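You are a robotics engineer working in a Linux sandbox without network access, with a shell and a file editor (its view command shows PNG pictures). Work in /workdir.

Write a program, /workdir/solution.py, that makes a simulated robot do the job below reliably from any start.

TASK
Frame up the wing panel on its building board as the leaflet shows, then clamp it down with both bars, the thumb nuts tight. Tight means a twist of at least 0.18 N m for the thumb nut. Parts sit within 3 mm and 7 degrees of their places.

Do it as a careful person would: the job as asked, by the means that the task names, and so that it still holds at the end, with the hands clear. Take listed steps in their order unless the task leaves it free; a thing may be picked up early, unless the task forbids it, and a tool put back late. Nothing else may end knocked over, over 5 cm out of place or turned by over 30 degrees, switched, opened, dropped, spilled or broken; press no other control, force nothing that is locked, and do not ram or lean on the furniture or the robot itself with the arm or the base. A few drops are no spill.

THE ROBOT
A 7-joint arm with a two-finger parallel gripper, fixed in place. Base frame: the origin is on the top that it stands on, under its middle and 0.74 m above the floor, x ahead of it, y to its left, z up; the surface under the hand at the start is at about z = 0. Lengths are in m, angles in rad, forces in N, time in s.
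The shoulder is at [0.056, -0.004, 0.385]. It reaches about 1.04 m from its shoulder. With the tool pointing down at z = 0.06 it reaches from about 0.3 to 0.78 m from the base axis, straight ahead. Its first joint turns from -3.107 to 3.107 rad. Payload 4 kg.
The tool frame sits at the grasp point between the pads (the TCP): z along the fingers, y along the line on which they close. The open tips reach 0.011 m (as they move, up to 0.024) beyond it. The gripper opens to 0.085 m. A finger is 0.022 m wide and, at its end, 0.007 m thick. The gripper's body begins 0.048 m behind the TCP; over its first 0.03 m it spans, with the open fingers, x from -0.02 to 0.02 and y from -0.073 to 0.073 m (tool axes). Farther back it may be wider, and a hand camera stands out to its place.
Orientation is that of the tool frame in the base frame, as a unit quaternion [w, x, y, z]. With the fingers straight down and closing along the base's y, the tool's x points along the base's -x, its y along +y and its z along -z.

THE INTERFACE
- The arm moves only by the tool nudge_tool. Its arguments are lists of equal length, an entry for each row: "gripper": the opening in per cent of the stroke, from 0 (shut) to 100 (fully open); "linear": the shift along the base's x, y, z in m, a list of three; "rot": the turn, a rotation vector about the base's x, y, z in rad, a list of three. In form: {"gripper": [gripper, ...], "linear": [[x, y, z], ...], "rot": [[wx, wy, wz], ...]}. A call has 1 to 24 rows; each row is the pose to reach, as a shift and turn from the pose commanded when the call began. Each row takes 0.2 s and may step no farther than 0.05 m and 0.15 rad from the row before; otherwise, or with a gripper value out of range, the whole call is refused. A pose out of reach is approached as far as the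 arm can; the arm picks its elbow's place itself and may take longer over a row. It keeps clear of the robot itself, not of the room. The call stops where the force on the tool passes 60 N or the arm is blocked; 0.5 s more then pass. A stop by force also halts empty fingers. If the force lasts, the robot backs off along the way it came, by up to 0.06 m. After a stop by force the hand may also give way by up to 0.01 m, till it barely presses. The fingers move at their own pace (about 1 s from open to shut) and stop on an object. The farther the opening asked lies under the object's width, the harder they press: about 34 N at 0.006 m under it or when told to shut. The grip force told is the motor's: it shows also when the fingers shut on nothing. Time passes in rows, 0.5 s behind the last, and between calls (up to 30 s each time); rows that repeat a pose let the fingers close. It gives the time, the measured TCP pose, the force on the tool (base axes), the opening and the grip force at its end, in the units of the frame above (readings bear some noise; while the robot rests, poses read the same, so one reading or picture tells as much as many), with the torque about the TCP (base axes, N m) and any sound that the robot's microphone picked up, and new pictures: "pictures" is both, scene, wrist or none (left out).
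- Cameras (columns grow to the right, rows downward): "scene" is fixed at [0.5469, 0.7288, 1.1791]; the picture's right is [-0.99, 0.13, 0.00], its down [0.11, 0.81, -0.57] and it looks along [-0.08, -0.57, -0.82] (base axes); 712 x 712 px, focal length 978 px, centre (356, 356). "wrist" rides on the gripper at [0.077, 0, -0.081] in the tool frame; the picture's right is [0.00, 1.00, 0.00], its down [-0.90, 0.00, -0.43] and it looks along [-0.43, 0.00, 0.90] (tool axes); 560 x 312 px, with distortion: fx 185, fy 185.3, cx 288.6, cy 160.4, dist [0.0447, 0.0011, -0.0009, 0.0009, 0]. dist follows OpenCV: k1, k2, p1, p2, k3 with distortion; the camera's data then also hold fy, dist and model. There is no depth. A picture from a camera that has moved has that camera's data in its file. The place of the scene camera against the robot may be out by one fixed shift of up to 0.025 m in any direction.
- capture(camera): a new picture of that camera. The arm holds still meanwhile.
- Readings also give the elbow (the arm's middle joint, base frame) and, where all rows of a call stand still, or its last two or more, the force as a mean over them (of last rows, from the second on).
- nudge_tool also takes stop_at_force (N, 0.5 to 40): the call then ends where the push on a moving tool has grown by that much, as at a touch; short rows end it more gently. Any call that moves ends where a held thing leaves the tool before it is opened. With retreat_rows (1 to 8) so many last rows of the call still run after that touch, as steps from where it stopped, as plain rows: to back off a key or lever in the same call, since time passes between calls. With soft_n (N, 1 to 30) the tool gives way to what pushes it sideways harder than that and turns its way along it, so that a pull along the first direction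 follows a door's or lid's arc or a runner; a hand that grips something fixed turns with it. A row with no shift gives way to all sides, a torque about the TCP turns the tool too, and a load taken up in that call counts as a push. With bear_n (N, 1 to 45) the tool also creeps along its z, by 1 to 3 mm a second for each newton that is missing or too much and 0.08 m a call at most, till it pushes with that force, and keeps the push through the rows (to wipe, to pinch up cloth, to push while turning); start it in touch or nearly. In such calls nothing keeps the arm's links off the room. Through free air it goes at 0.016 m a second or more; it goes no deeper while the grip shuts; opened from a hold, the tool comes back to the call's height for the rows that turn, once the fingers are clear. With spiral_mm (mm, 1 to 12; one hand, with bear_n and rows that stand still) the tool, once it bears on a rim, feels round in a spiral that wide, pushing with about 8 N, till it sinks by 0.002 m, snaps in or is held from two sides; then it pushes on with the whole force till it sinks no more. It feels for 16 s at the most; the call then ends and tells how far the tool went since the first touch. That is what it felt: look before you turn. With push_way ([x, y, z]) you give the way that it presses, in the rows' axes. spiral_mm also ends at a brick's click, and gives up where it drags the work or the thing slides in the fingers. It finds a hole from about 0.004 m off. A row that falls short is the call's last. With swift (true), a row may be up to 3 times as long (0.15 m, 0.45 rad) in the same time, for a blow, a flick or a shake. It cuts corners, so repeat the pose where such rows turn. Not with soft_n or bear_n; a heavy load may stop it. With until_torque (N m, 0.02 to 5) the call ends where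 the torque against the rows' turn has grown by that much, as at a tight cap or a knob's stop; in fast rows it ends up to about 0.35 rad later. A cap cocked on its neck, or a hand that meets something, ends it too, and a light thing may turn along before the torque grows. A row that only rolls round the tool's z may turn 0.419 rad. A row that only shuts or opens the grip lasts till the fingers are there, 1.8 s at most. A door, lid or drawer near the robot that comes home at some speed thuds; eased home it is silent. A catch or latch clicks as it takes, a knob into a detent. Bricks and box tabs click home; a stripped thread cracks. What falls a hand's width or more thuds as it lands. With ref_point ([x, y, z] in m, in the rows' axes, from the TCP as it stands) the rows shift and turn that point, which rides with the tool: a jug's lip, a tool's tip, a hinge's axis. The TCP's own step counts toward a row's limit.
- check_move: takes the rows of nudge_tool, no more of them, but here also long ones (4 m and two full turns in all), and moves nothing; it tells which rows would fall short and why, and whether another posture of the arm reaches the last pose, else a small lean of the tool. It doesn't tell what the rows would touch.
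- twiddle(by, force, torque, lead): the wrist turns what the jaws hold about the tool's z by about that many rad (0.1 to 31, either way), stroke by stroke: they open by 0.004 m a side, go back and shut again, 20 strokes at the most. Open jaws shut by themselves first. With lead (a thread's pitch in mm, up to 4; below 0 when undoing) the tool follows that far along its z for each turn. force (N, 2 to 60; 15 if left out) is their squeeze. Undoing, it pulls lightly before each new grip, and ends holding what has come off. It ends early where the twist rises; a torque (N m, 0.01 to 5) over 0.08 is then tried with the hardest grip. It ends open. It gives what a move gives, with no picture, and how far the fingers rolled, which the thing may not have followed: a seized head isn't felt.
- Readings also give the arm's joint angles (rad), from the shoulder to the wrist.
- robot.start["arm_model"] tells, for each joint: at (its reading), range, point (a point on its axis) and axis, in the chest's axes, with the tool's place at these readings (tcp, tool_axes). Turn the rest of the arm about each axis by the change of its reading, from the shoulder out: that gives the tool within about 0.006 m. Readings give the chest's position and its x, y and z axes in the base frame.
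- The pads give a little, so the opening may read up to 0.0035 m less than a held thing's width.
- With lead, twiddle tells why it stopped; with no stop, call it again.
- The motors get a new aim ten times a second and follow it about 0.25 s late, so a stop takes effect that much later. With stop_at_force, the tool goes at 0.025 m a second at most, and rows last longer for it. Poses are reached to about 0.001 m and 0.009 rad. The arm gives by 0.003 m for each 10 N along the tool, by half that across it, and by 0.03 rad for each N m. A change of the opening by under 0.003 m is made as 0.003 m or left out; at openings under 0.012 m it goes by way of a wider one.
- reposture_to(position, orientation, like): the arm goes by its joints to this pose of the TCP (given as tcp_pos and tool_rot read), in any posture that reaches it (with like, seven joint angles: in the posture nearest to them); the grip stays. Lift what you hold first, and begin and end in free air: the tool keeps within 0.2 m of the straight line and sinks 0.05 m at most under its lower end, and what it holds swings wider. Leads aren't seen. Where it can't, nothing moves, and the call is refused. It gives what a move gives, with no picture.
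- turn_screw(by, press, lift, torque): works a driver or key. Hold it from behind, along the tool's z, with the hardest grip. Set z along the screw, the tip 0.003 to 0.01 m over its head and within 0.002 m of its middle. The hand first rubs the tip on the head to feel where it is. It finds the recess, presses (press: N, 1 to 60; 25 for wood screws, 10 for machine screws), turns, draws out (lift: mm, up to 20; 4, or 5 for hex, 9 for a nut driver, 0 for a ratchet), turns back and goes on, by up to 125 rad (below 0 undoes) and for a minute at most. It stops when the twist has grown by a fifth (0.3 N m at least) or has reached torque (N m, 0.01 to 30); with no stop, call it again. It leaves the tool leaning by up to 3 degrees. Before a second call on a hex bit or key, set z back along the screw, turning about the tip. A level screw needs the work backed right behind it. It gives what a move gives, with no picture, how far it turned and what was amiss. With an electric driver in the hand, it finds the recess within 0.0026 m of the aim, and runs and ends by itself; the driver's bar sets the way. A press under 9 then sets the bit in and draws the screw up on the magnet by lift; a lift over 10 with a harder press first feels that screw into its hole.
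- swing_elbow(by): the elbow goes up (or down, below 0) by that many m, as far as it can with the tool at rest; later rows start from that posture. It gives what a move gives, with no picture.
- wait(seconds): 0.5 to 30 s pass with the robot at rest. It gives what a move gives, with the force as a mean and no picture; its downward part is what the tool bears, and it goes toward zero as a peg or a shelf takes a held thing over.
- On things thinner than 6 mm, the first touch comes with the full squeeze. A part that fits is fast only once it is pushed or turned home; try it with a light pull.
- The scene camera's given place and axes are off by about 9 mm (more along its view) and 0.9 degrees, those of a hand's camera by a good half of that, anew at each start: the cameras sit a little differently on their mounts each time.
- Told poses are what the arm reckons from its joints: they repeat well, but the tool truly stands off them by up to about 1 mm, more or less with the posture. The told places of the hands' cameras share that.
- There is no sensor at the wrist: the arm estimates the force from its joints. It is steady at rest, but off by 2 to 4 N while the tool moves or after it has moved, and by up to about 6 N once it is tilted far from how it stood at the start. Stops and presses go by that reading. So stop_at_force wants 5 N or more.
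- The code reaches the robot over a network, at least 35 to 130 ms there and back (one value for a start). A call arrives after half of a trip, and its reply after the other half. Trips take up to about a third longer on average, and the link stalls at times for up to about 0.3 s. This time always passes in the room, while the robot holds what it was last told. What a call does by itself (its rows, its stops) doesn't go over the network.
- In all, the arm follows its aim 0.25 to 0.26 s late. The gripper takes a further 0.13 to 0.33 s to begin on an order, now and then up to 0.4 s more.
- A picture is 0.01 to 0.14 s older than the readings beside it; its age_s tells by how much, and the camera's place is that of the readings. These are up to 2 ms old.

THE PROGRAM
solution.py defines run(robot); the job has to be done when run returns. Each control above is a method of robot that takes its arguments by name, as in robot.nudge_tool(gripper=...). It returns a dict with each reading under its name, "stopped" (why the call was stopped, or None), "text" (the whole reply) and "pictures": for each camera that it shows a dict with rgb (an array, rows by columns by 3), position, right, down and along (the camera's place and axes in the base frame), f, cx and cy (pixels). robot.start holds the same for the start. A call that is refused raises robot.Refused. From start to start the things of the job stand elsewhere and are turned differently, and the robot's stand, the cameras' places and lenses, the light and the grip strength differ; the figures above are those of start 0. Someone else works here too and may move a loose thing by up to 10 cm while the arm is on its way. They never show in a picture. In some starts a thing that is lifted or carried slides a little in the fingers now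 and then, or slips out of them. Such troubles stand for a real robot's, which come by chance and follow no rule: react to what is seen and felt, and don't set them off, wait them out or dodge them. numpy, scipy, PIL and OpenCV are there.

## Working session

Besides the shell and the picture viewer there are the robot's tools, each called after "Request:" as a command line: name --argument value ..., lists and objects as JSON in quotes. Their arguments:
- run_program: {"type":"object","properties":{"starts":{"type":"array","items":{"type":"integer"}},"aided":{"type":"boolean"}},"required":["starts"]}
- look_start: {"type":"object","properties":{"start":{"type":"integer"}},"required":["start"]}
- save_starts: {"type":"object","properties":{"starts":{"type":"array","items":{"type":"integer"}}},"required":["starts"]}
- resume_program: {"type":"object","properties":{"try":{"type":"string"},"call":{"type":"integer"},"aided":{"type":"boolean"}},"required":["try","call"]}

Start 0 reads:
time_s: 0.0
tcp_pos: [0.3203, -0.2883, 0.3127]
tool_rot: [0.0, 0.0, 1.0, 0.0]
force: [0.0, 0.0, 0.0]
torque: [0.0, 0.0, 0.0]
width: 0.0853
grasp_force: 0.0
joint angles: [-0.782, 0.291, 0.075, 1.834, -0.026, 1.018, -2.274]
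elbow: [0.1418, -0.0889, 0.788]
chest position: [-0.0001, 0.0, 0.3849]
chest axes: [[1.0, 0.0002, 0.0], [-0.0002, 1.0, 0.0], [0.0, 0.0, 1.0]]
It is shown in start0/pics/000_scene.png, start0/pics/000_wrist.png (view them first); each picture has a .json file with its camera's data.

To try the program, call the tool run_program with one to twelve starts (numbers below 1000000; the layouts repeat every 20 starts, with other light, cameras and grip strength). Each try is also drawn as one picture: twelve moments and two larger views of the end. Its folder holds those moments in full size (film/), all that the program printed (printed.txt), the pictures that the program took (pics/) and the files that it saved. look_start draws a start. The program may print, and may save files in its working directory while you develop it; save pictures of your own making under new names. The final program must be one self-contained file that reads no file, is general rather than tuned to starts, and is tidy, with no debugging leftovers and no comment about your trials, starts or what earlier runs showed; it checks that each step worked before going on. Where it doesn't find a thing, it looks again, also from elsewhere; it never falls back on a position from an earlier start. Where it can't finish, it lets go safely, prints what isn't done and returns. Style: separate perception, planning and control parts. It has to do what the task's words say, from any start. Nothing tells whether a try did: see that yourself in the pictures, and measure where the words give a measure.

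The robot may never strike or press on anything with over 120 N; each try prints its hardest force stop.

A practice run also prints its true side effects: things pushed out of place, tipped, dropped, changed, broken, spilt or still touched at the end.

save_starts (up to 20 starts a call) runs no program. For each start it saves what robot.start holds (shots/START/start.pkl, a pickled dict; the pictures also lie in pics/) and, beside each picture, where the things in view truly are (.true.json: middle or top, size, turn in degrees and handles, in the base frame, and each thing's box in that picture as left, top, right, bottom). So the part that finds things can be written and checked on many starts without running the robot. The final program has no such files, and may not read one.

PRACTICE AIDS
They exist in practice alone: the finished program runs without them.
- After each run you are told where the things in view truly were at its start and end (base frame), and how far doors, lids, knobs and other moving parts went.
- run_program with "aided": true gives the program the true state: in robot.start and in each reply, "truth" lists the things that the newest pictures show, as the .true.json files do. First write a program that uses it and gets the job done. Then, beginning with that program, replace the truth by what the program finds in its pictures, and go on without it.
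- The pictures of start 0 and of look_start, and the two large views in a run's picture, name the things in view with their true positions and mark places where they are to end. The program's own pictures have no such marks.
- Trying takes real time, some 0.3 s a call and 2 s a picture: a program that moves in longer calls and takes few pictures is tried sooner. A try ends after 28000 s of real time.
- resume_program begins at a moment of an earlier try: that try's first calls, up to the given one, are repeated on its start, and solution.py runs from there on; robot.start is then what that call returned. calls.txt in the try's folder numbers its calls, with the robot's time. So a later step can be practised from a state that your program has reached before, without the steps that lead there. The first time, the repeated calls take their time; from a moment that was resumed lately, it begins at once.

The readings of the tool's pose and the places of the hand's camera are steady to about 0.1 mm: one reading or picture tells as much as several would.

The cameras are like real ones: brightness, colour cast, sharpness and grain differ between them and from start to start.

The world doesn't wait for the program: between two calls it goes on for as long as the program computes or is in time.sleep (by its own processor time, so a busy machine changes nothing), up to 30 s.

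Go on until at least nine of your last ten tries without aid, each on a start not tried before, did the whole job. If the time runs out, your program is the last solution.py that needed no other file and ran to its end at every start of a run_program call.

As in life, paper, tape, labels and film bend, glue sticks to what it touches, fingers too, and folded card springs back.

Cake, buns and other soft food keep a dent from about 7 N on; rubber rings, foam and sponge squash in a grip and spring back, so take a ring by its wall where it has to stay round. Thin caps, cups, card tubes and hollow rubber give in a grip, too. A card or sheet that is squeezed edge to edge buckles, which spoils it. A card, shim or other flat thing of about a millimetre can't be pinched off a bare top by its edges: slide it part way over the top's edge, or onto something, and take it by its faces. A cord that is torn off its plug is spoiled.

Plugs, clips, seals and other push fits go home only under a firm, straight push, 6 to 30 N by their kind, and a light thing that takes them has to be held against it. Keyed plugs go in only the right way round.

```bash
cd /workdir && ls -laR . | head -50 && cat start0/pics/*.json; nproc; free -g; python3 -c "import sys, numpy, scipy, cv2, PIL; print(sys.version, numpy.__version__, scipy.__version__, cv2.__version__)"
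```

```text
.:
total 16
drwxr-xr-x  4 agent agent 4096 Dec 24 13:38 .
drwxr-xr-x 22 root  root  4096 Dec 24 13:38 ..
drwxr-xr-x  2 agent agent 4096 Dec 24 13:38 pics
drwxr-xr-x  3 agent agent 4096 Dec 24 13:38 start0

./pics:
total 8
drwxr-xr-x 2 agent agent 4096 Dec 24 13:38 .
drwxr-xr-x 4 agent agent 4096 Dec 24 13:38 ..

./start0:
total 12
drwxr-xr-x 3 agent agent 4096 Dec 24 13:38 .
drwxr-xr-x 4 agent agent 4096 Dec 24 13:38 ..
drwxr-xr-x 2 agent agent 4096 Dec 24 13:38 pics

./start0/pics:
total 1096
drwxr-xr-x 2 agent agent   4096 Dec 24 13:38 .
drwxr-xr-x 3 agent agent   4096 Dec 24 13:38 ..
-rw-r--r-- 1 agent agent    197 Jan  1  1970 000_scene.json
-rw-r--r-- 1 agent agent 822673 Jan  1  1970 000_scene.png
-rw-r--r-- 1 agent agent    274 Jan  1  1970 000_wrist.json
-rw-r--r-- 1 agent agent 282290 Jan  1  1970 000_wrist.png
{"position": [0.5469, 0.7288, 1.1791], "right": [-0.991, 0.1339, 0.0], "down": [0.1096, 0.8111, -0.5745], "along": [-0.0769, -0.5693, -0.8185], "f": 978.1, "cx": 356.0, "cy": 356.0, "age_s": 0.084}{"position": [0.2434, -0.2884, 0.3942], "right": [-0.0011, 1.0, 0.0017], "down": [0.9025, 0.0003, 0.4307], "along": [0.4307, 0.0019, -0.9025], "f": 185.0, "cx": 288.6, "cy": 160.4, "fy": 185.3, "dist": [0.0447, 0.0011, -0.0009, 0.0009, 0], "model": "radial", "age_s": 0.027}2
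               total        used        free      shared  buff/cache   available
Mem:               3           0           3           0           0           3
Swap:              0           0           0
3.13.15 (main, Aug  5 2026, 12:25:43) [GCC 15.3.0] 2.3.5 1.16.1 4.12.0
```

View /workdir/start0/pics/000_scene.png

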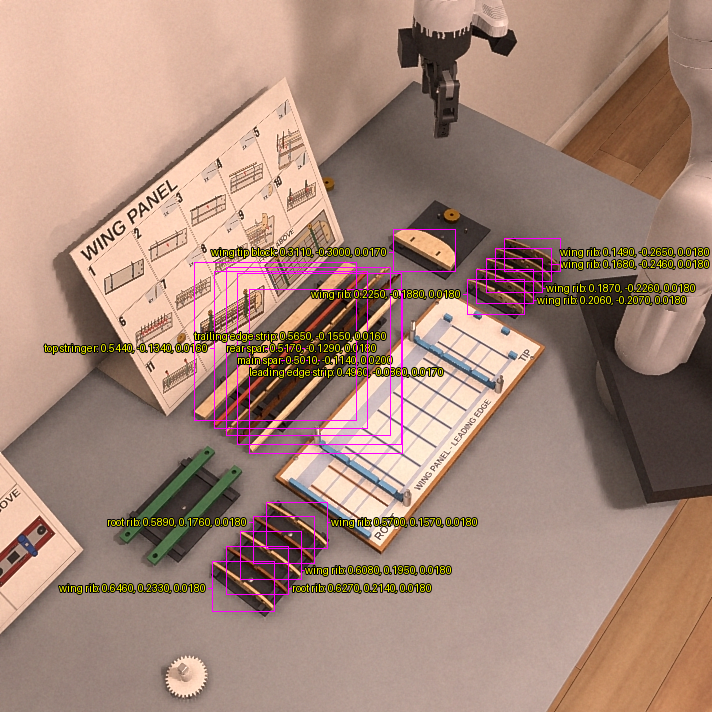

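View /workdir/start0/pics/000_wrist.png

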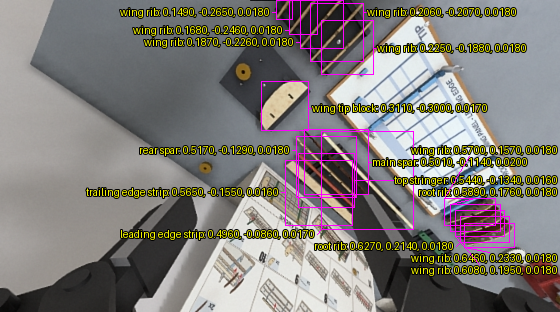

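Request:
save_starts --starts '[0,1,2,3,4,5,6,7,8,9,10,11,12,13,14,15,16,17,18,19]'

```text
shots/0: start.pkl, pics/000_scene.true.json, pics/000_wrist.true.json
shots/1: start.pkl, pics/000_scene.true.json, pics/000_wrist.true.json
shots/2: start.pkl, pics/000_scene.true.json, pics/000_wrist.true.json
shots/3: start.pkl, pics/000_scene.true.json, pics/000_wrist.true.json
shots/4: start.pkl, pics/000_scene.true.json, pics/000_wrist.true.json
shots/5: start.pkl, pics/000_scene.true.json, pics/000_wrist.true.json
shots/6: start.pkl, pics/000_scene.true.json, pics/000_wrist.true.json
shots/7: start.pkl, pics/000_scene.true.json, pics/000_wrist.true.json
shots/8: start.pkl, pics/000_scene.true.json, pics/000_wrist.true.json
shots/9: start.pkl, pics/000_scene.true.json, pics/000_wrist.true.json
shots/10: start.pkl, pics/000_scene.true.json, pics/000_wrist.true.json
shots/11: start.pkl, pics/000_scene.true.json, pics/000_wrist.true.json
shots/12: start.pkl, pics/000_scene.true.json, pics/000_wrist.true.json
shots/13: start.pkl, pics/000_scene.true.json, pics/000_wrist.true.json
shots/14: start.pkl, pics/000_scene.true.json, pics/000_wrist.true.json
shots/15: start.pkl, pics/000_scene.true.json, pics/000_wrist.true.json
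shots/16: start.pkl, pics/000_scene.true.json, pics/000_wrist.true.json
shots/17: start.pkl, pics/000_scene.true.json, pics/000_wrist.true.json
shots/18: start.pkl, pics/000_scene.true.json, pics/000_wrist.true.json
shots/19: start.pkl, pics/000_scene.true.json, pics/000_wrist.true.json
```

```bash
cd /workdir && ls -la shots/0 shots/0/pics && cat shots/0/pics/000_scene.true.json && python3 -c "
import pickle
s=pickle.load(open('shots/0/start.pkl','rb'))
for k,v in s.items():
    if k=='pictures':
        for c,p in v.items(): print(c,{a:(b if a!='rgb' else b.shape) for a,b in p.items()})
    else: print(k,':',v)
"
```

```text
shots/0:
total 2012
drwxr-xr-x  3 agent agent    4096 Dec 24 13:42 .
drwxr-xr-x 22 agent agent    4096 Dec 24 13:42 ..
drwxr-xr-x  2 agent agent    4096 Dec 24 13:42 pics
-rw-r--r--  1 agent agent 2047788 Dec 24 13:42 start.pkl

shots/0/pics:
total 1128
drwxr-xr-x 2 agent agent   4096 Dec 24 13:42 .
drwxr-xr-x 3 agent agent   4096 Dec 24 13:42 ..
-rw-r--r-- 1 agent agent    197 Jan  1  1970 000_scene.json
-rw-r--r-- 1 agent agent 852486 Jan  1  1970 000_scene.png
-rw-r--r-- 1 agent agent   2801 Jan  1  1970 000_scene.true.json
-rw-r--r-- 1 agent agent    274 Jan  1  1970 000_wrist.json
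-rw-r--r-- 1 agent agent 271584 Jan  1  1970 000_wrist.png
-rw-r--r-- 1 agent agent   2786 Jan  1  1970 000_wrist.true.json
{"time_s": 0.0, "things": [{"name": "leading edge strip", "centre": [0.496, -0.086, 0.017], "size": [0.354, 0.006, 0.01], "yaw": -135.0, "tilt": 0, "foot_top_z": [0.012, 0.023], "box": [249, 289, 402, 453]}, {"name": "main spar", "centre": [0.501, -0.114, 0.02], "size": [0.386, 0.003, 0.016], "yaw": -135.0, "tilt": 0, "foot_top_z": [0.012, 0.028], "box": [237, 273, 401, 444]}, {"name": "rear spar", "centre": [0.517, -0.129, 0.018], "size": [0.386, 0.003, 0.011], "yaw": -135.0, "tilt": 0, "foot_top_z": [0.012, 0.023], "box": [226, 267, 390, 435]}, {"name": "top stringer", "centre": [0.544, -0.134, 0.016], "size": [0.354, 0.005, 0.007], "yaw": -135.0, "tilt": 0, "foot_top_z": [0.012, 0.019], "box": [214, 271, 367, 428]}, {"name": "trailing edge strip", "centre": [0.565, -0.155, 0.016], "size": [0.354, 0.022, 0.007], "yaw": -135.0, "tilt": 0, "foot_top_z": [0.012, 0.019], "box": [194, 262, 356, 420]}, {"name": "root rib", "centre": [0.627, 0.214, 0.018], "size": [0.003, 0.102, 0.019], "yaw": -135.0, "tilt": 0, "foot_top_z": [0.008, 0.027], "box": [226, 546, 288, 594]}, {"name": "root rib", "centre": [0.589, 0.176, 0.018], "size": [0.003, 0.102, 0.019], "yaw": -135.0, "tilt": 0, "foot_top_z": [0.008, 0.027], "box": [253, 516, 314, 563]}, {"name": "wing rib", "centre": [0.646, 0.233, 0.018], "size": [0.003, 0.102, 0.019], "yaw": -135.0, "tilt": 0, "foot_top_z": [0.008, 0.027], "box": [212, 561, 274, 611]}, {"name": "wing rib", "centre": [0.608, 0.195, 0.018], "size": [0.003, 0.102, 0.019], "yaw": -135.0, "tilt": 0, "foot_top_z": [0.008, 0.027], "box": [240, 531, 301, 579]}, {"name": "wing rib", "centre": [0.57, 0.157, 0.018], "size": [0.003, 0.102, 0.019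], "yaw": -135.0, "tilt": 0, "foot_top_z": [0.008, 0.027], "box": [266, 502, 327, 548]}, {"name": "wing rib", "centre": [0.225, -0.188, 0.018], "size": [0.003, 0.102, 0.019], "yaw": -135.0, "tilt": 0, "foot_top_z": [0.008, 0.027], "box": [467, 279, 524, 314]}, {"name": "wing rib", "centre": [0.206, -0.207, 0.018], "size": [0.003, 0.102, 0.019], "yaw": -135.0, "tilt": 0, "foot_top_z": [0.008, 0.027], "box": [476, 269, 533, 303]}, {"name": "wing rib", "centre": [0.187, -0.226, 0.018], "size": [0.003, 0.102, 0.019], "yaw": -135.0, "tilt": 0, "foot_top_z": [0.008, 0.027], "box": [486, 258, 542, 292]}, {"name": "wing rib", "centre": [0.168, -0.246, 0.018], "size": [0.003, 0.102, 0.019], "yaw": -135.0, "tilt": 0, "foot_top_z": [0.008, 0.027], "box": [495, 248, 551, 281]}, {"name": "wing rib", "centre": [0.149, -0.265, 0.018], "size": [0.003, 0.102, 0.019], "yaw": -135.0, "tilt": 0, "foot_top_z": [0.008, 0.027], "box": [504, 238, 560, 271]}, {"name": "wing tip block", "centre": [0.311, -0.3, 0.017], "size": [0.037, 0.112, 0.01], "yaw": -135.0, "tilt": 0, "foot_top_z": [0.012, 0.022], "box": [393, 229, 455, 271]}]}stopped : None
text : time_s: 0.0
tcp_pos: [0.3203, -0.2883, 0.3127]
tool_rot: [0.0, 0.0, 1.0, 0.0]
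force: [0.0, 0.0, 0.0]
torque: [0.0, 0.0, 0.0]
width: 0.0853
grasp_force: 0.0
joint angles: [-0.782, 0.291, 0.075, 1.834, -0.026, 1.018, -2.274]
elbow: [0.1418, -0.0889, 0.788]
chest position: [-0.0001, 0.0, 0.3849]
chest axes: [[1.0, 0.0002, 0.0], [-0.0002, 1.0, 0.0], [0.0, 0.0, 1.0]]
time_s : 0.0
tcp_pos : [0.3203, -0.2883, 0.3127]
tool_rot : [0.0, 0.0, 1.0, 0.0]
force : [0.0, 0.0, 0.0]
torque : [0.0, 0.0, 0.0]
width : 0.0853
grasp_force : 0.0
joint angles : [-0.782, 0.291, 0.075, 1.834, -0.026, 1.018, -2.274]
elbow : [0.1418, -0.0889, 0.788]
chest position : [-0.0001, 0.0, 0.3849]
chest axes : [[1.0, 0.0002, 0.0], [-0.0002, 1.0, 0.0], [0.0, 0.0, 1.0]]
scene {'position': array([0.5469, 0.7288, 1.1791]), 'right': array([-0.991 ,  0.1339,  0.    ]), 'down': array([ 0.1096,  0.8111, -0.5745]), 'along': array([-0.0769, -0.5693, -0.8185]), 'f': 978.1, 'cx': 356.0, 'cy': 356.0, 'age_s': 0.084, 'rgb': (712, 712, 3)}
wrist {'position': array([ 0.2434, -0.2884,  0.3942]), 'right': array([-0.0011,  1.    ,  0.0017]), 'down': array([9.025e-01, 3.000e-04, 4.307e-01]), 'along': array([ 0.4307,  0.0019, -0.9025]), 'f': 185.0, 'cx': 288.6, 'cy': 160.4, 'fy': 185.3, 'dist': array([ 0.0447,  0.0011, -0.0009,  0.0009,  0.    ]), 'model': 'radial', 'age_s': 0.027, 'rgb': (312, 560, 3)}
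arm_model : {'at': [-0.78191, 0.29095, 0.07505, 1.83452, -0.02601, 1.01753, -2.27399], 'range': [[-3.05433, 3.05433], [-2.19911, 2.19911], [-3.05433, 3.05433], [0.03491, 2.53073], [-3.05433, 3.05433], [-2.04204, 2.04204], [-3.05433, 3.05433]], 'point': [[0.06, 0.0, -0.1283], [0.0562, -0.0038, 0.0], [0.0946, -0.0509, 0.2016], [0.1422, -0.0892, 0.403], [0.2617, -0.2202, 0.2932], [0.3201, -0.2887, 0.2375], [0.3203, -0.2885, 0.07]], 'axis': [[0.0, 0.0, 1.0], [0.7046, 0.7096, 0.0], [-0.2036, 0.2021, -0.958], [0.7536, 0.657, -0.0215], [-0.5503, 0.6484, 0.526], [0.7626, 0.6468, 0.0005], [0.0, -0.0009, 1.0]], 'slides': [False, False, False, False, False, False, False], 'tcp': [0.3203, -0.2884, -0.072], 'tool_axes': [[-1.0, -0.0002, 0.0], [-0.0002, 1.0, 0.0009], [0.0, 0.0009, -1.0]]}
```

View /workdir/shots/0/pics/000_scene.png

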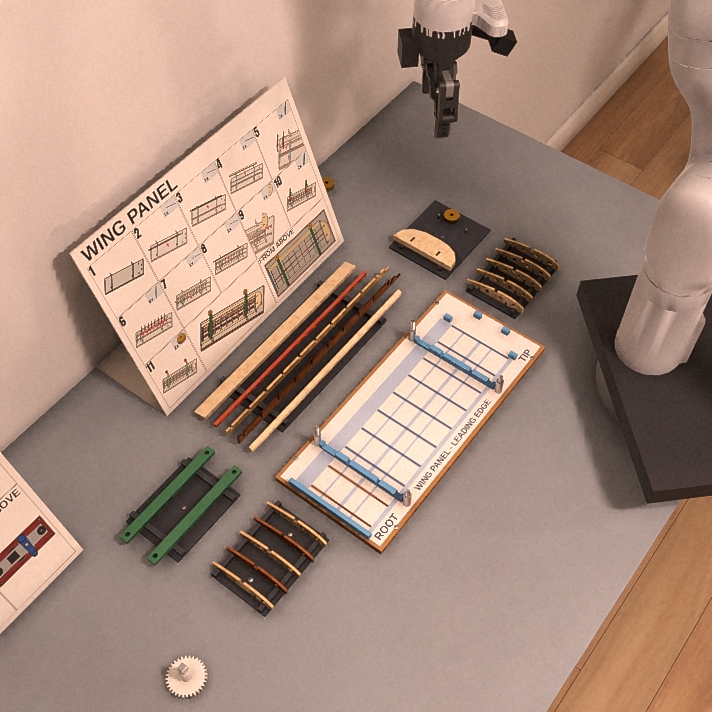

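```bash
cd /workdir && mkdir -p v && python3 -c "
import cv2, numpy as np
for g in range(5):
    ims=[cv2.imread(f'shots/{i}/pics/000_scene.png') for i in range(4*g,4*g+4)]
    print([i.shape for i in ims])
    ims=[cv2.resize(i,(712,712)) for i in ims]
    cv2.imwrite(f'v/m{g}.png', np.vstack([np.hstack(ims[:2]),np.hstack(ims[2:])]))
"
for i in $(seq 0 19); do cat shots/$i/pics/000_scene.json; echo; cat shots/$i/pics/000_wrist.json; echo; done
```

```text
[(712, 712, 3), (712, 712, 3), (712, 712, 3), (712, 712, 3)]
[(712, 712, 3), (712, 712, 3), (712, 712, 3), (712, 712, 3)]
[(712, 712, 3), (712, 712, 3), (712, 712, 3), (712, 712, 3)]
[(712, 712, 3), (712, 712, 3), (712, 712, 3), (712, 712, 3)]
[(712, 712, 3), (712, 712, 3), (712, 712, 3), (712, 712, 3)]
{"position": [0.5469, 0.7288, 1.1791], "right": [-0.991, 0.1339, 0.0], "down": [0.1096, 0.8111, -0.5745], "along": [-0.0769, -0.5693, -0.8185], "f": 978.1, "cx": 356.0, "cy": 356.0, "age_s": 0.084}
{"position": [0.2434, -0.2884, 0.3942], "right": [-0.0011, 1.0, 0.0017], "down": [0.9025, 0.0003, 0.4307], "along": [0.4307, 0.0019, -0.9025], "f": 185.0, "cx": 288.6, "cy": 160.4, "fy": 185.3, "dist": [0.0447, 0.0011, -0.0009, 0.0009, 0], "model": "radial", "age_s": 0.027}
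{"position": [0.5138, 0.8146, 1.0729], "right": [-0.9977, 0.0679, 0.0], "down": [0.0514, 0.7556, -0.653], "along": [-0.0443, -0.6515, -0.7574], "f": 978.1, "cx": 356.0, "cy": 356.0, "age_s": 0.094}
{"position": [0.3831, -0.2889, 0.4408], "right": [-0.0008, 1.0, -0.0006], "down": [0.9009, 0.0011, 0.4339], "along": [0.4339, -0.0002, -0.9009], "f": 185.0, "cx": 288.6, "cy": 160.4, "fy": 185.3, "dist": [0.0447, 0.0011, -0.0009, 0.0009, 0], "model": "radial", "age_s": 0.094}
{"position": [0.449, 0.989, 1.0128], "right": [-0.9998, -0.0183, 0.0], "down": [-0.0127, 0.6951, -0.7188], "along": [0.0131, -0.7187, -0.6952], "f": 911.0, "cx": 356.0, "cy": 356.0, "age_s": 0.09}
{"position": [0.4503, -0.1326, 0.3903], "right": [0.0011, 1.0, -0.0004], "down": [0.9027, -0.0009, 0.4303], "along": [0.4303, -0.0009, -0.9027], "f": 185.0, "cx": 288.6, "cy": 160.4, "fy": 185.3, "dist": [0.0447, 0.0011, -0.0009, 0.0009, 0], "model": "radial", "age_s": 0.027}
{"position": [-0.0141, 0.8105, 0.7016], "right": [-0.8852, -0.4652, 0.0], "down": [-0.307, 0.5843, -0.7512], "along": [0.3494, -0.665, -0.66], "f": 767.6, "cx": 356.0, "cy": 356.0, "age_s": 0.085}
{"position": [0.3472, 0.2074, 0.4052], "right": [0.0016, 1.0, 0.0006], "down": [0.9033, -0.0018, 0.4291], "along": [0.4291, -0.0002, -0.9033], "f": 185.0, "cx": 288.6, "cy": 160.4, "fy": 185.3, "dist": [0.0447, 0.0011, -0.0009, 0.0009, 0], "model": "radial", "age_s": 0.033}
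{"position": [-0.1046, -0.333, 0.8108], "right": [0.5231, -0.8523, 0.0], "down": [-0.6631, -0.407, -0.6282], "along": [0.5354, 0.3286, -0.778], "f": 729.3, "cx": 356.0, "cy": 356.0, "age_s": 0.048}
{"position": [0.4536, -0.1728, 0.3875], "right": [-0.002, 1.0, 0.0012], "down": [0.9019, 0.0013, 0.4319], "along": [0.4319, 0.0019, -0.9019], "f": 185.0, "cx": 288.6, "cy": 160.4, "fy": 185.3, "dist": [0.0447, 0.0011, -0.0009, 0.0009, 0], "model": "radial", "age_s": 0.034}
{"position": [0.7986, 0.7095, 0.6088], "right": [-0.8895, 0.457, 0.0], "down": [0.2735, 0.5323, -0.8012], "along": [-0.3661, -0.7127, -0.5984], "f": 807.7, "cx": 356.0, "cy": 356.0, "age_s": 0.038}
{"position": [0.4281, 0.2003, 0.4328], "right": [-0.0005, 1.0, 0.0001], "down": [0.9015, 0.0004, 0.4327], "along": [0.4327, 0.0004, -0.9015], "f": 185.0, "cx": 288.6, "cy": 160.4, "fy": 185.3, "dist": [0.0447, 0.0011, -0.0009, 0.0009, 0], "model": "radial", "age_s": 0.038}
{"position": [0.7333, 0.6899, 0.755], "right": [-0.929, 0.3701, 0.0], "down": [0.2596, 0.6516, -0.7127], "along": [-0.2638, -0.6621, -0.7014], "f": 800.7, "cx": 356.0, "cy": 356.0, "age_s": 0.048}
{"position": [0.4603, -0.0832, 0.346], "right": [-0.0022, 1.0, 0.0008], "down": [0.9028, 0.0016, 0.43], "along": [0.43, 0.0017, -0.9028], "f": 185.0, "cx": 288.6, "cy": 160.4, "fy": 185.3, "dist": [0.0447, 0.0011, -0.0009, 0.0009, 0], "model": "radial", "age_s": 0.045}
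{"position": [0.0695, 0.9329, 0.664], "right": [-0.9572, -0.2894, 0.0], "down": [-0.172, 0.5691, -0.8041], "along": [0.2327, -0.7697, -0.5945], "f": 861.9, "cx": 356.0, "cy": 356.0, "age_s": 0.122}
{"position": [0.3285, 0.3278, 0.3971], "right": [0.0011, 1.0, -0.0013], "down": [0.9033, -0.0004, 0.429], "along": [0.429, -0.0016, -0.9033], "f": 185.0, "cx": 288.6, "cy": 160.4, "fy": 185.3, "dist": [0.0447, 0.0011, -0.0009, 0.0009, 0], "model": "radial", "age_s": 0.118}
{"position": [-0.019, 0.6587, 0.8881], "right": [-0.8087, -0.5882, 0.0], "down": [-0.4751, 0.6532, -0.5896], "along": [0.3468, -0.4768, -0.8077], "f": 819.5, "cx": 356.0, "cy": 356.0, "age_s": 0.084}
{"position": [0.4971, -0.0396, 0.3406], "right": [0.0027, 1.0, 0.0006], "down": [0.9019, -0.0027, 0.4319], "along": [0.4319, -0.0006, -0.9019], "f": 185.0, "cx": 288.6, "cy": 160.4, "fy": 185.3, "dist": [0.0447, 0.0011, -0.0009, 0.0009, 0], "model": "radial", "age_s": 0.096}
{"position": [1.0258, -0.0755, 0.7636], "right": [-0.2628, 0.9648, 0.0], "down": [0.665, 0.1812, -0.7245], "along": [-0.699, -0.1904, -0.6893], "f": 811.6, "cx": 356.0, "cy": 356.0, "age_s": 0.079}
{"position": [0.3823, -0.0262, 0.4408], "right": [0.0018, 1.0, -0.002], "down": [0.9018, -0.0007, 0.4321], "along": [0.4321, -0.0025, -0.9018], "f": 185.0, "cx": 288.6, "cy": 160.4, "fy": 185.3, "dist": [0.0447, 0.0011, -0.0009, 0.0009, 0], "model": "radial", "age_s": 0.041}
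{"position": [0.4234, 0.8672, 1.157], "right": [-0.9897, -0.1431, 0.0], "down": [-0.113, 0.7815, -0.6136], "along": [0.0878, -0.6073, -0.7896], "f": 978.1, "cx": 356.0, "cy": 356.0, "age_s": 0.102}
{"position": [0.4611, 0.0785, 0.3858], "right": [-0.0006, 1.0, 0.002], "down": [0.9017, -0.0004, 0.4323], "along": [0.4323, 0.0021, -0.9017], "f": 185.0, "cx": 288.6, "cy": 160.4, "fy": 185.3, "dist": [0.0447, 0.0011, -0.0009, 0.0009, 0], "model": "radial", "age_s": 0.032}
{"position": [0.979, 0.0156, 0.7243], "right": [-0.4288, 0.9034, 0.0], "down": [0.611, 0.29, -0.7366], "along": [-0.6654, -0.3158, -0.6764], "f": 807.8, "cx": 356.0, "cy": 356.0, "age_s": 0.057}
{"position": [0.4206, 0.0061, 0.4371], "right": [0.0023, 1.0, -0.0003], "down": [0.9021, -0.0019, 0.4316], "along": [0.4316, -0.0013, -0.9021], "f": 185.0, "cx": 288.6, "cy": 160.4, "fy": 185.3, "dist": [0.0447, 0.0011, -0.0009, 0.0009, 0], "model": "radial", "age_s": 0.042}
{"position": [0.6151, 0.5445, 0.8852], "right": [-0.952, 0.3062, 0.0], "down": [0.2515, 0.7819, -0.5704], "along": [-0.1747, -0.543, -0.8214], "f": 784.5, "cx": 356.0, "cy": 356.0, "age_s": 0.041}
{"position": [0.353, -0.2171, 0.3719], "right": [0.0026, 1.0, 0.0003], "down": [0.9032, -0.0025, 0.4291], "along": [0.4291, -0.0009, -0.9032], "f": 185.0, "cx": 288.6, "cy": 160.4, "fy": 185.3, "dist": [0.0447, 0.0011, -0.0009, 0.0009, 0], "model": "radial", "age_s": 0.043}
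{"position": [-0.3226, -0.3407, 0.7759], "right": [0.3709, -0.9287, 0.0], "down": [-0.7053, -0.2816, -0.6506], "along": [0.6042, 0.2413, -0.7594], "f": 813.1, "cx": 356.0, "cy": 356.0, "age_s": 0.117}
{"position": [0.2857, -0.3614, 0.4146], "right": [0.0005, 1.0, -0.0], "down": [0.9033, -0.0004, 0.4291], "along": [0.4291, -0.0002, -0.9033], "f": 185.0, "cx": 288.6, "cy": 160.4, "fy": 185.3, "dist": [0.0447, 0.0011, -0.0009, 0.0009, 0], "model": "radial", "age_s": 0.102}
{"position": [0.566, 0.755, 1.2123], "right": [-0.998, 0.0634, 0.0], "down": [0.0535, 0.8425, -0.5361], "along": [-0.034, -0.535, -0.8442], "f": 978.1, "cx": 356.0, "cy": 356.0, "age_s": 0.068}
{"position": [0.39, -0.2773, 0.4202], "right": [-0.0002, 1.0, 0.0014], "down": [0.9015, -0.0004, 0.4327], "along": [0.4327, 0.0013, -0.9015], "f": 185.0, "cx": 288.6, "cy": 160.4, "fy": 185.3, "dist": [0.0447, 0.0011, -0.0009, 0.0009, 0], "model": "radial", "age_s": 0.032}
{"position": [0.5543, 0.6614, 0.7539], "right": [-0.9842, 0.1768, 0.0], "down": [0.1226, 0.6826, -0.7204], "along": [-0.1274, -0.7091, -0.6935], "f": 804.0, "cx": 356.0, "cy": 356.0, "age_s": 0.096}
{"position": [0.448, -0.1409, 0.3906], "right": [-0.0009, 1.0, 0.0005], "down": [0.9028, 0.0006, 0.4301], "along": [0.4301, 0.0008, -0.9028], "f": 185.0, "cx": 288.6, "cy": 160.4, "fy": 185.3, "dist": [0.0447, 0.0011, -0.0009, 0.0009, 0], "model": "radial", "age_s": 0.038}
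{"position": [-0.3111, 0.9633, 0.9332], "right": [-0.7551, -0.6556, 0.0], "down": [-0.4192, 0.4829, -0.7688], "along": [0.5041, -0.5805, -0.6395], "f": 978.1, "cx": 356.0, "cy": 356.0, "age_s": 0.089}
{"position": [0.3513, 0.2788, 0.3767], "right": [-0.0002, 1.0, 0.0018], "down": [0.904, -0.0005, 0.4277], "along": [0.4277, 0.0017, -0.904], "f": 185.0, "cx": 288.6, "cy": 160.4, "fy": 185.3, "dist": [0.0447, 0.0011, -0.0009, 0.0009, 0], "model": "radial", "age_s": 0.016}
{"position": [0.5862, -0.8254, 1.2116], "right": [0.9955, 0.0949, 0.0], "down": [0.0806, -0.8456, -0.5277], "along": [-0.0501, 0.5253, -0.8495], "f": 907.1, "cx": 356.0, "cy": 356.0, "age_s": 0.034}
{"position": [0.3091, 0.2538, 0.3996], "right": [-0.0029, 1.0, -0.0004], "down": [0.9028, 0.0028, 0.4301], "along": [0.4301, 0.0009, -0.9028], "f": 185.0, "cx": 288.6, "cy": 160.4, "fy": 185.3, "dist": [0.0447, 0.0011, -0.0009, 0.0009, 0], "model": "radial", "age_s": 0.05}
{"position": [-0.2341, -0.435, 0.7364], "right": [0.492, -0.8706, 0.0], "down": [-0.6091, -0.3442, -0.7145], "along": [0.622, 0.3515, -0.6996], "f": 705.2, "cx": 356.0, "cy": 356.0, "age_s": 0.023}
{"position": [0.2691, 0.3028, 0.4397], "right": [0.0013, 1.0, -0.0027], "down": [0.9025, -0.0, 0.4309], "along": [0.4309, -0.003, -0.9025], "f": 185.0, "cx": 288.6, "cy": 160.4, "fy": 185.3, "dist": [0.0447, 0.0011, -0.0009, 0.0009, 0], "model": "radial", "age_s": 0.033}
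{"position": [0.5518, 0.4996, 0.8834], "right": [-0.9678, 0.2517, 0.0], "down": [0.2086, 0.8019, -0.5598], "along": [-0.1409, -0.5418, -0.8286], "f": 787.5, "cx": 356.0, "cy": 356.0, "age_s": 0.03}
{"position": [0.4265, -0.2053, 0.3763], "right": [-0.0004, 1.0, -0.0014], "down": [0.9031, 0.0009, 0.4295], "along": [0.4295, -0.0011, -0.9031], "f": 185.0, "cx": 288.6, "cy": 160.4, "fy": 185.3, "dist": [0.0447, 0.0011, -0.0009, 0.0009, 0], "model": "radial", "age_s": 0.047}
```

View /workdir/v/m0.png

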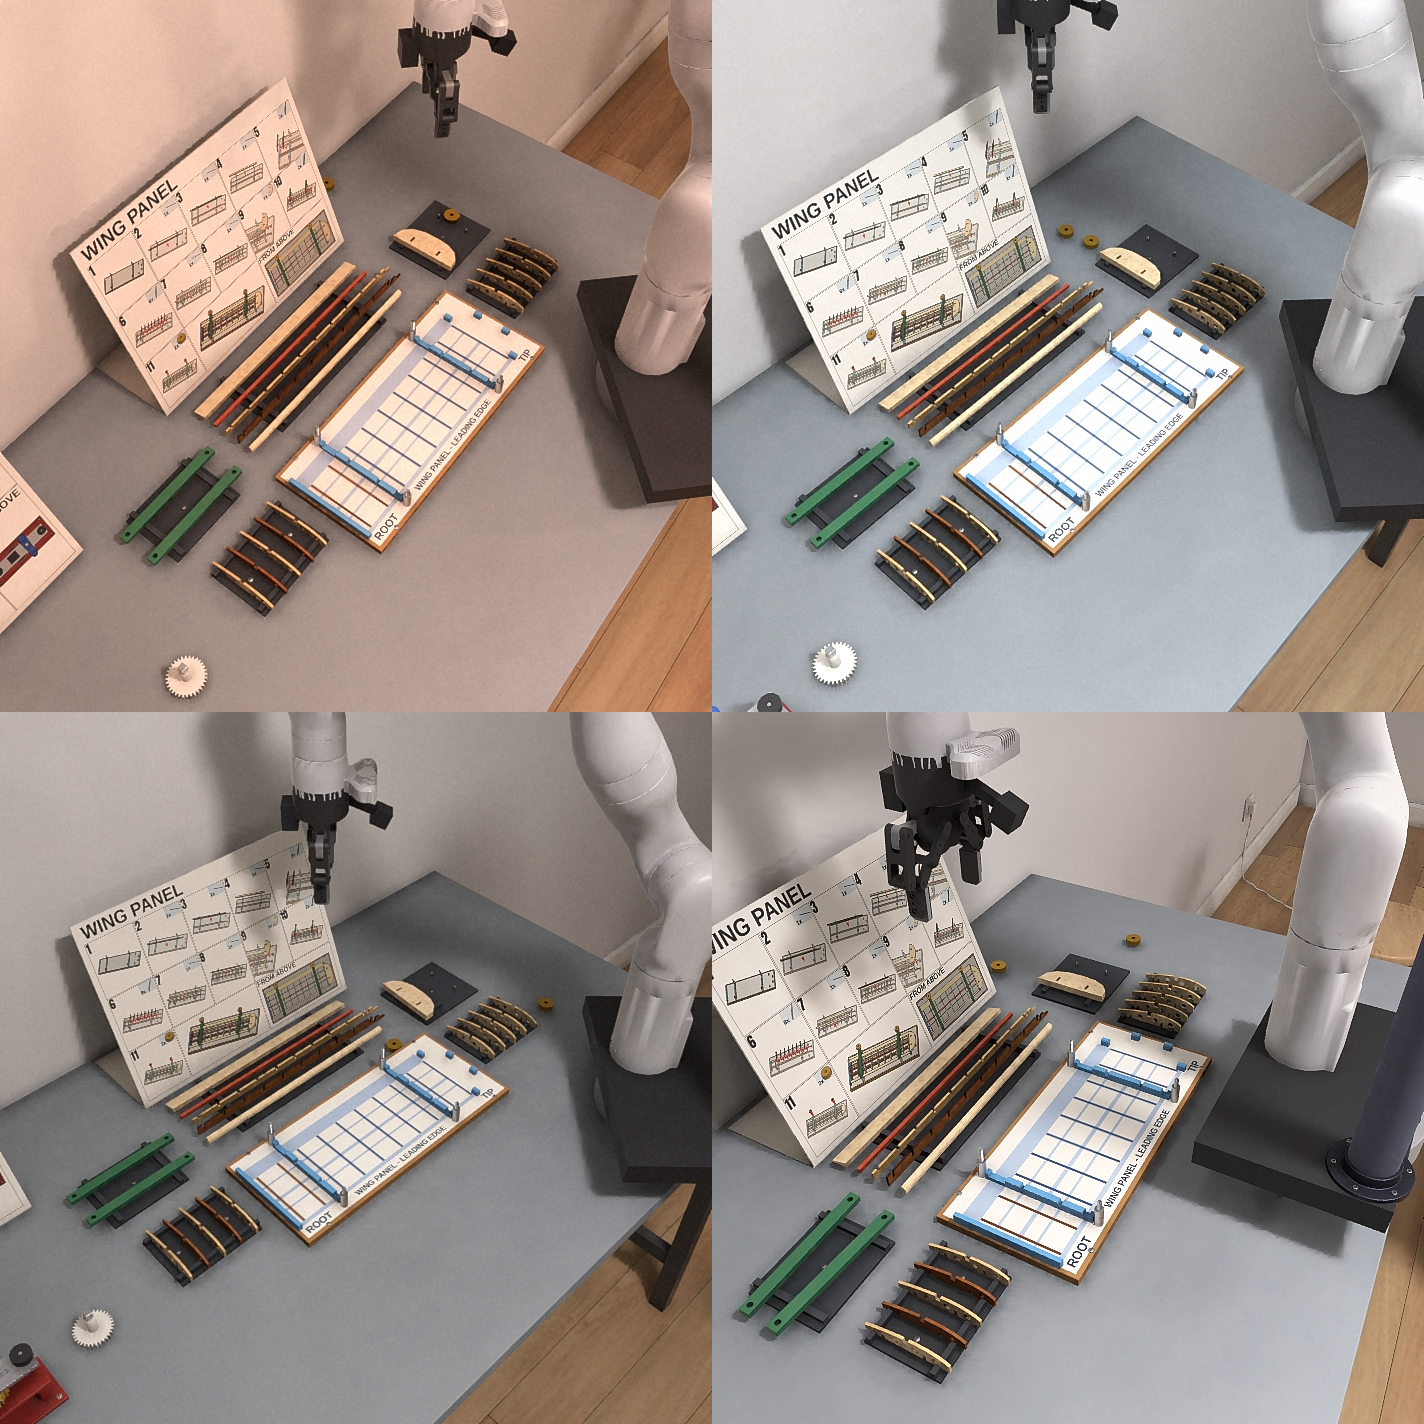

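Request:
look_start --start 1

```text
time_s: 0.0
tcp_pos: [0.4602, -0.2889, 0.3596]
tool_rot: [0.002, 0.0, 1.0, 0.0]
force: [0.0, 0.0, 0.0]
torque: [0.0, 0.0, 0.0]
width: 0.0853
grasp_force: 0.1
joint angles: [-0.408, 0.482, 0.356, 1.398, -0.171, 1.29, -2.368]
elbow: [0.238, -0.0831, 0.7571]
chest position: [0.0001, -0.0001, 0.3847]
chest axes: [[1.0, 0.0002, 0.0], [-0.0002, 1.0, 0.0], [0.0, 0.0, 1.0]]
pictures: runs/002_start1/pics/000_scene.png, runs/002_start1/pics/000_wrist.png
```

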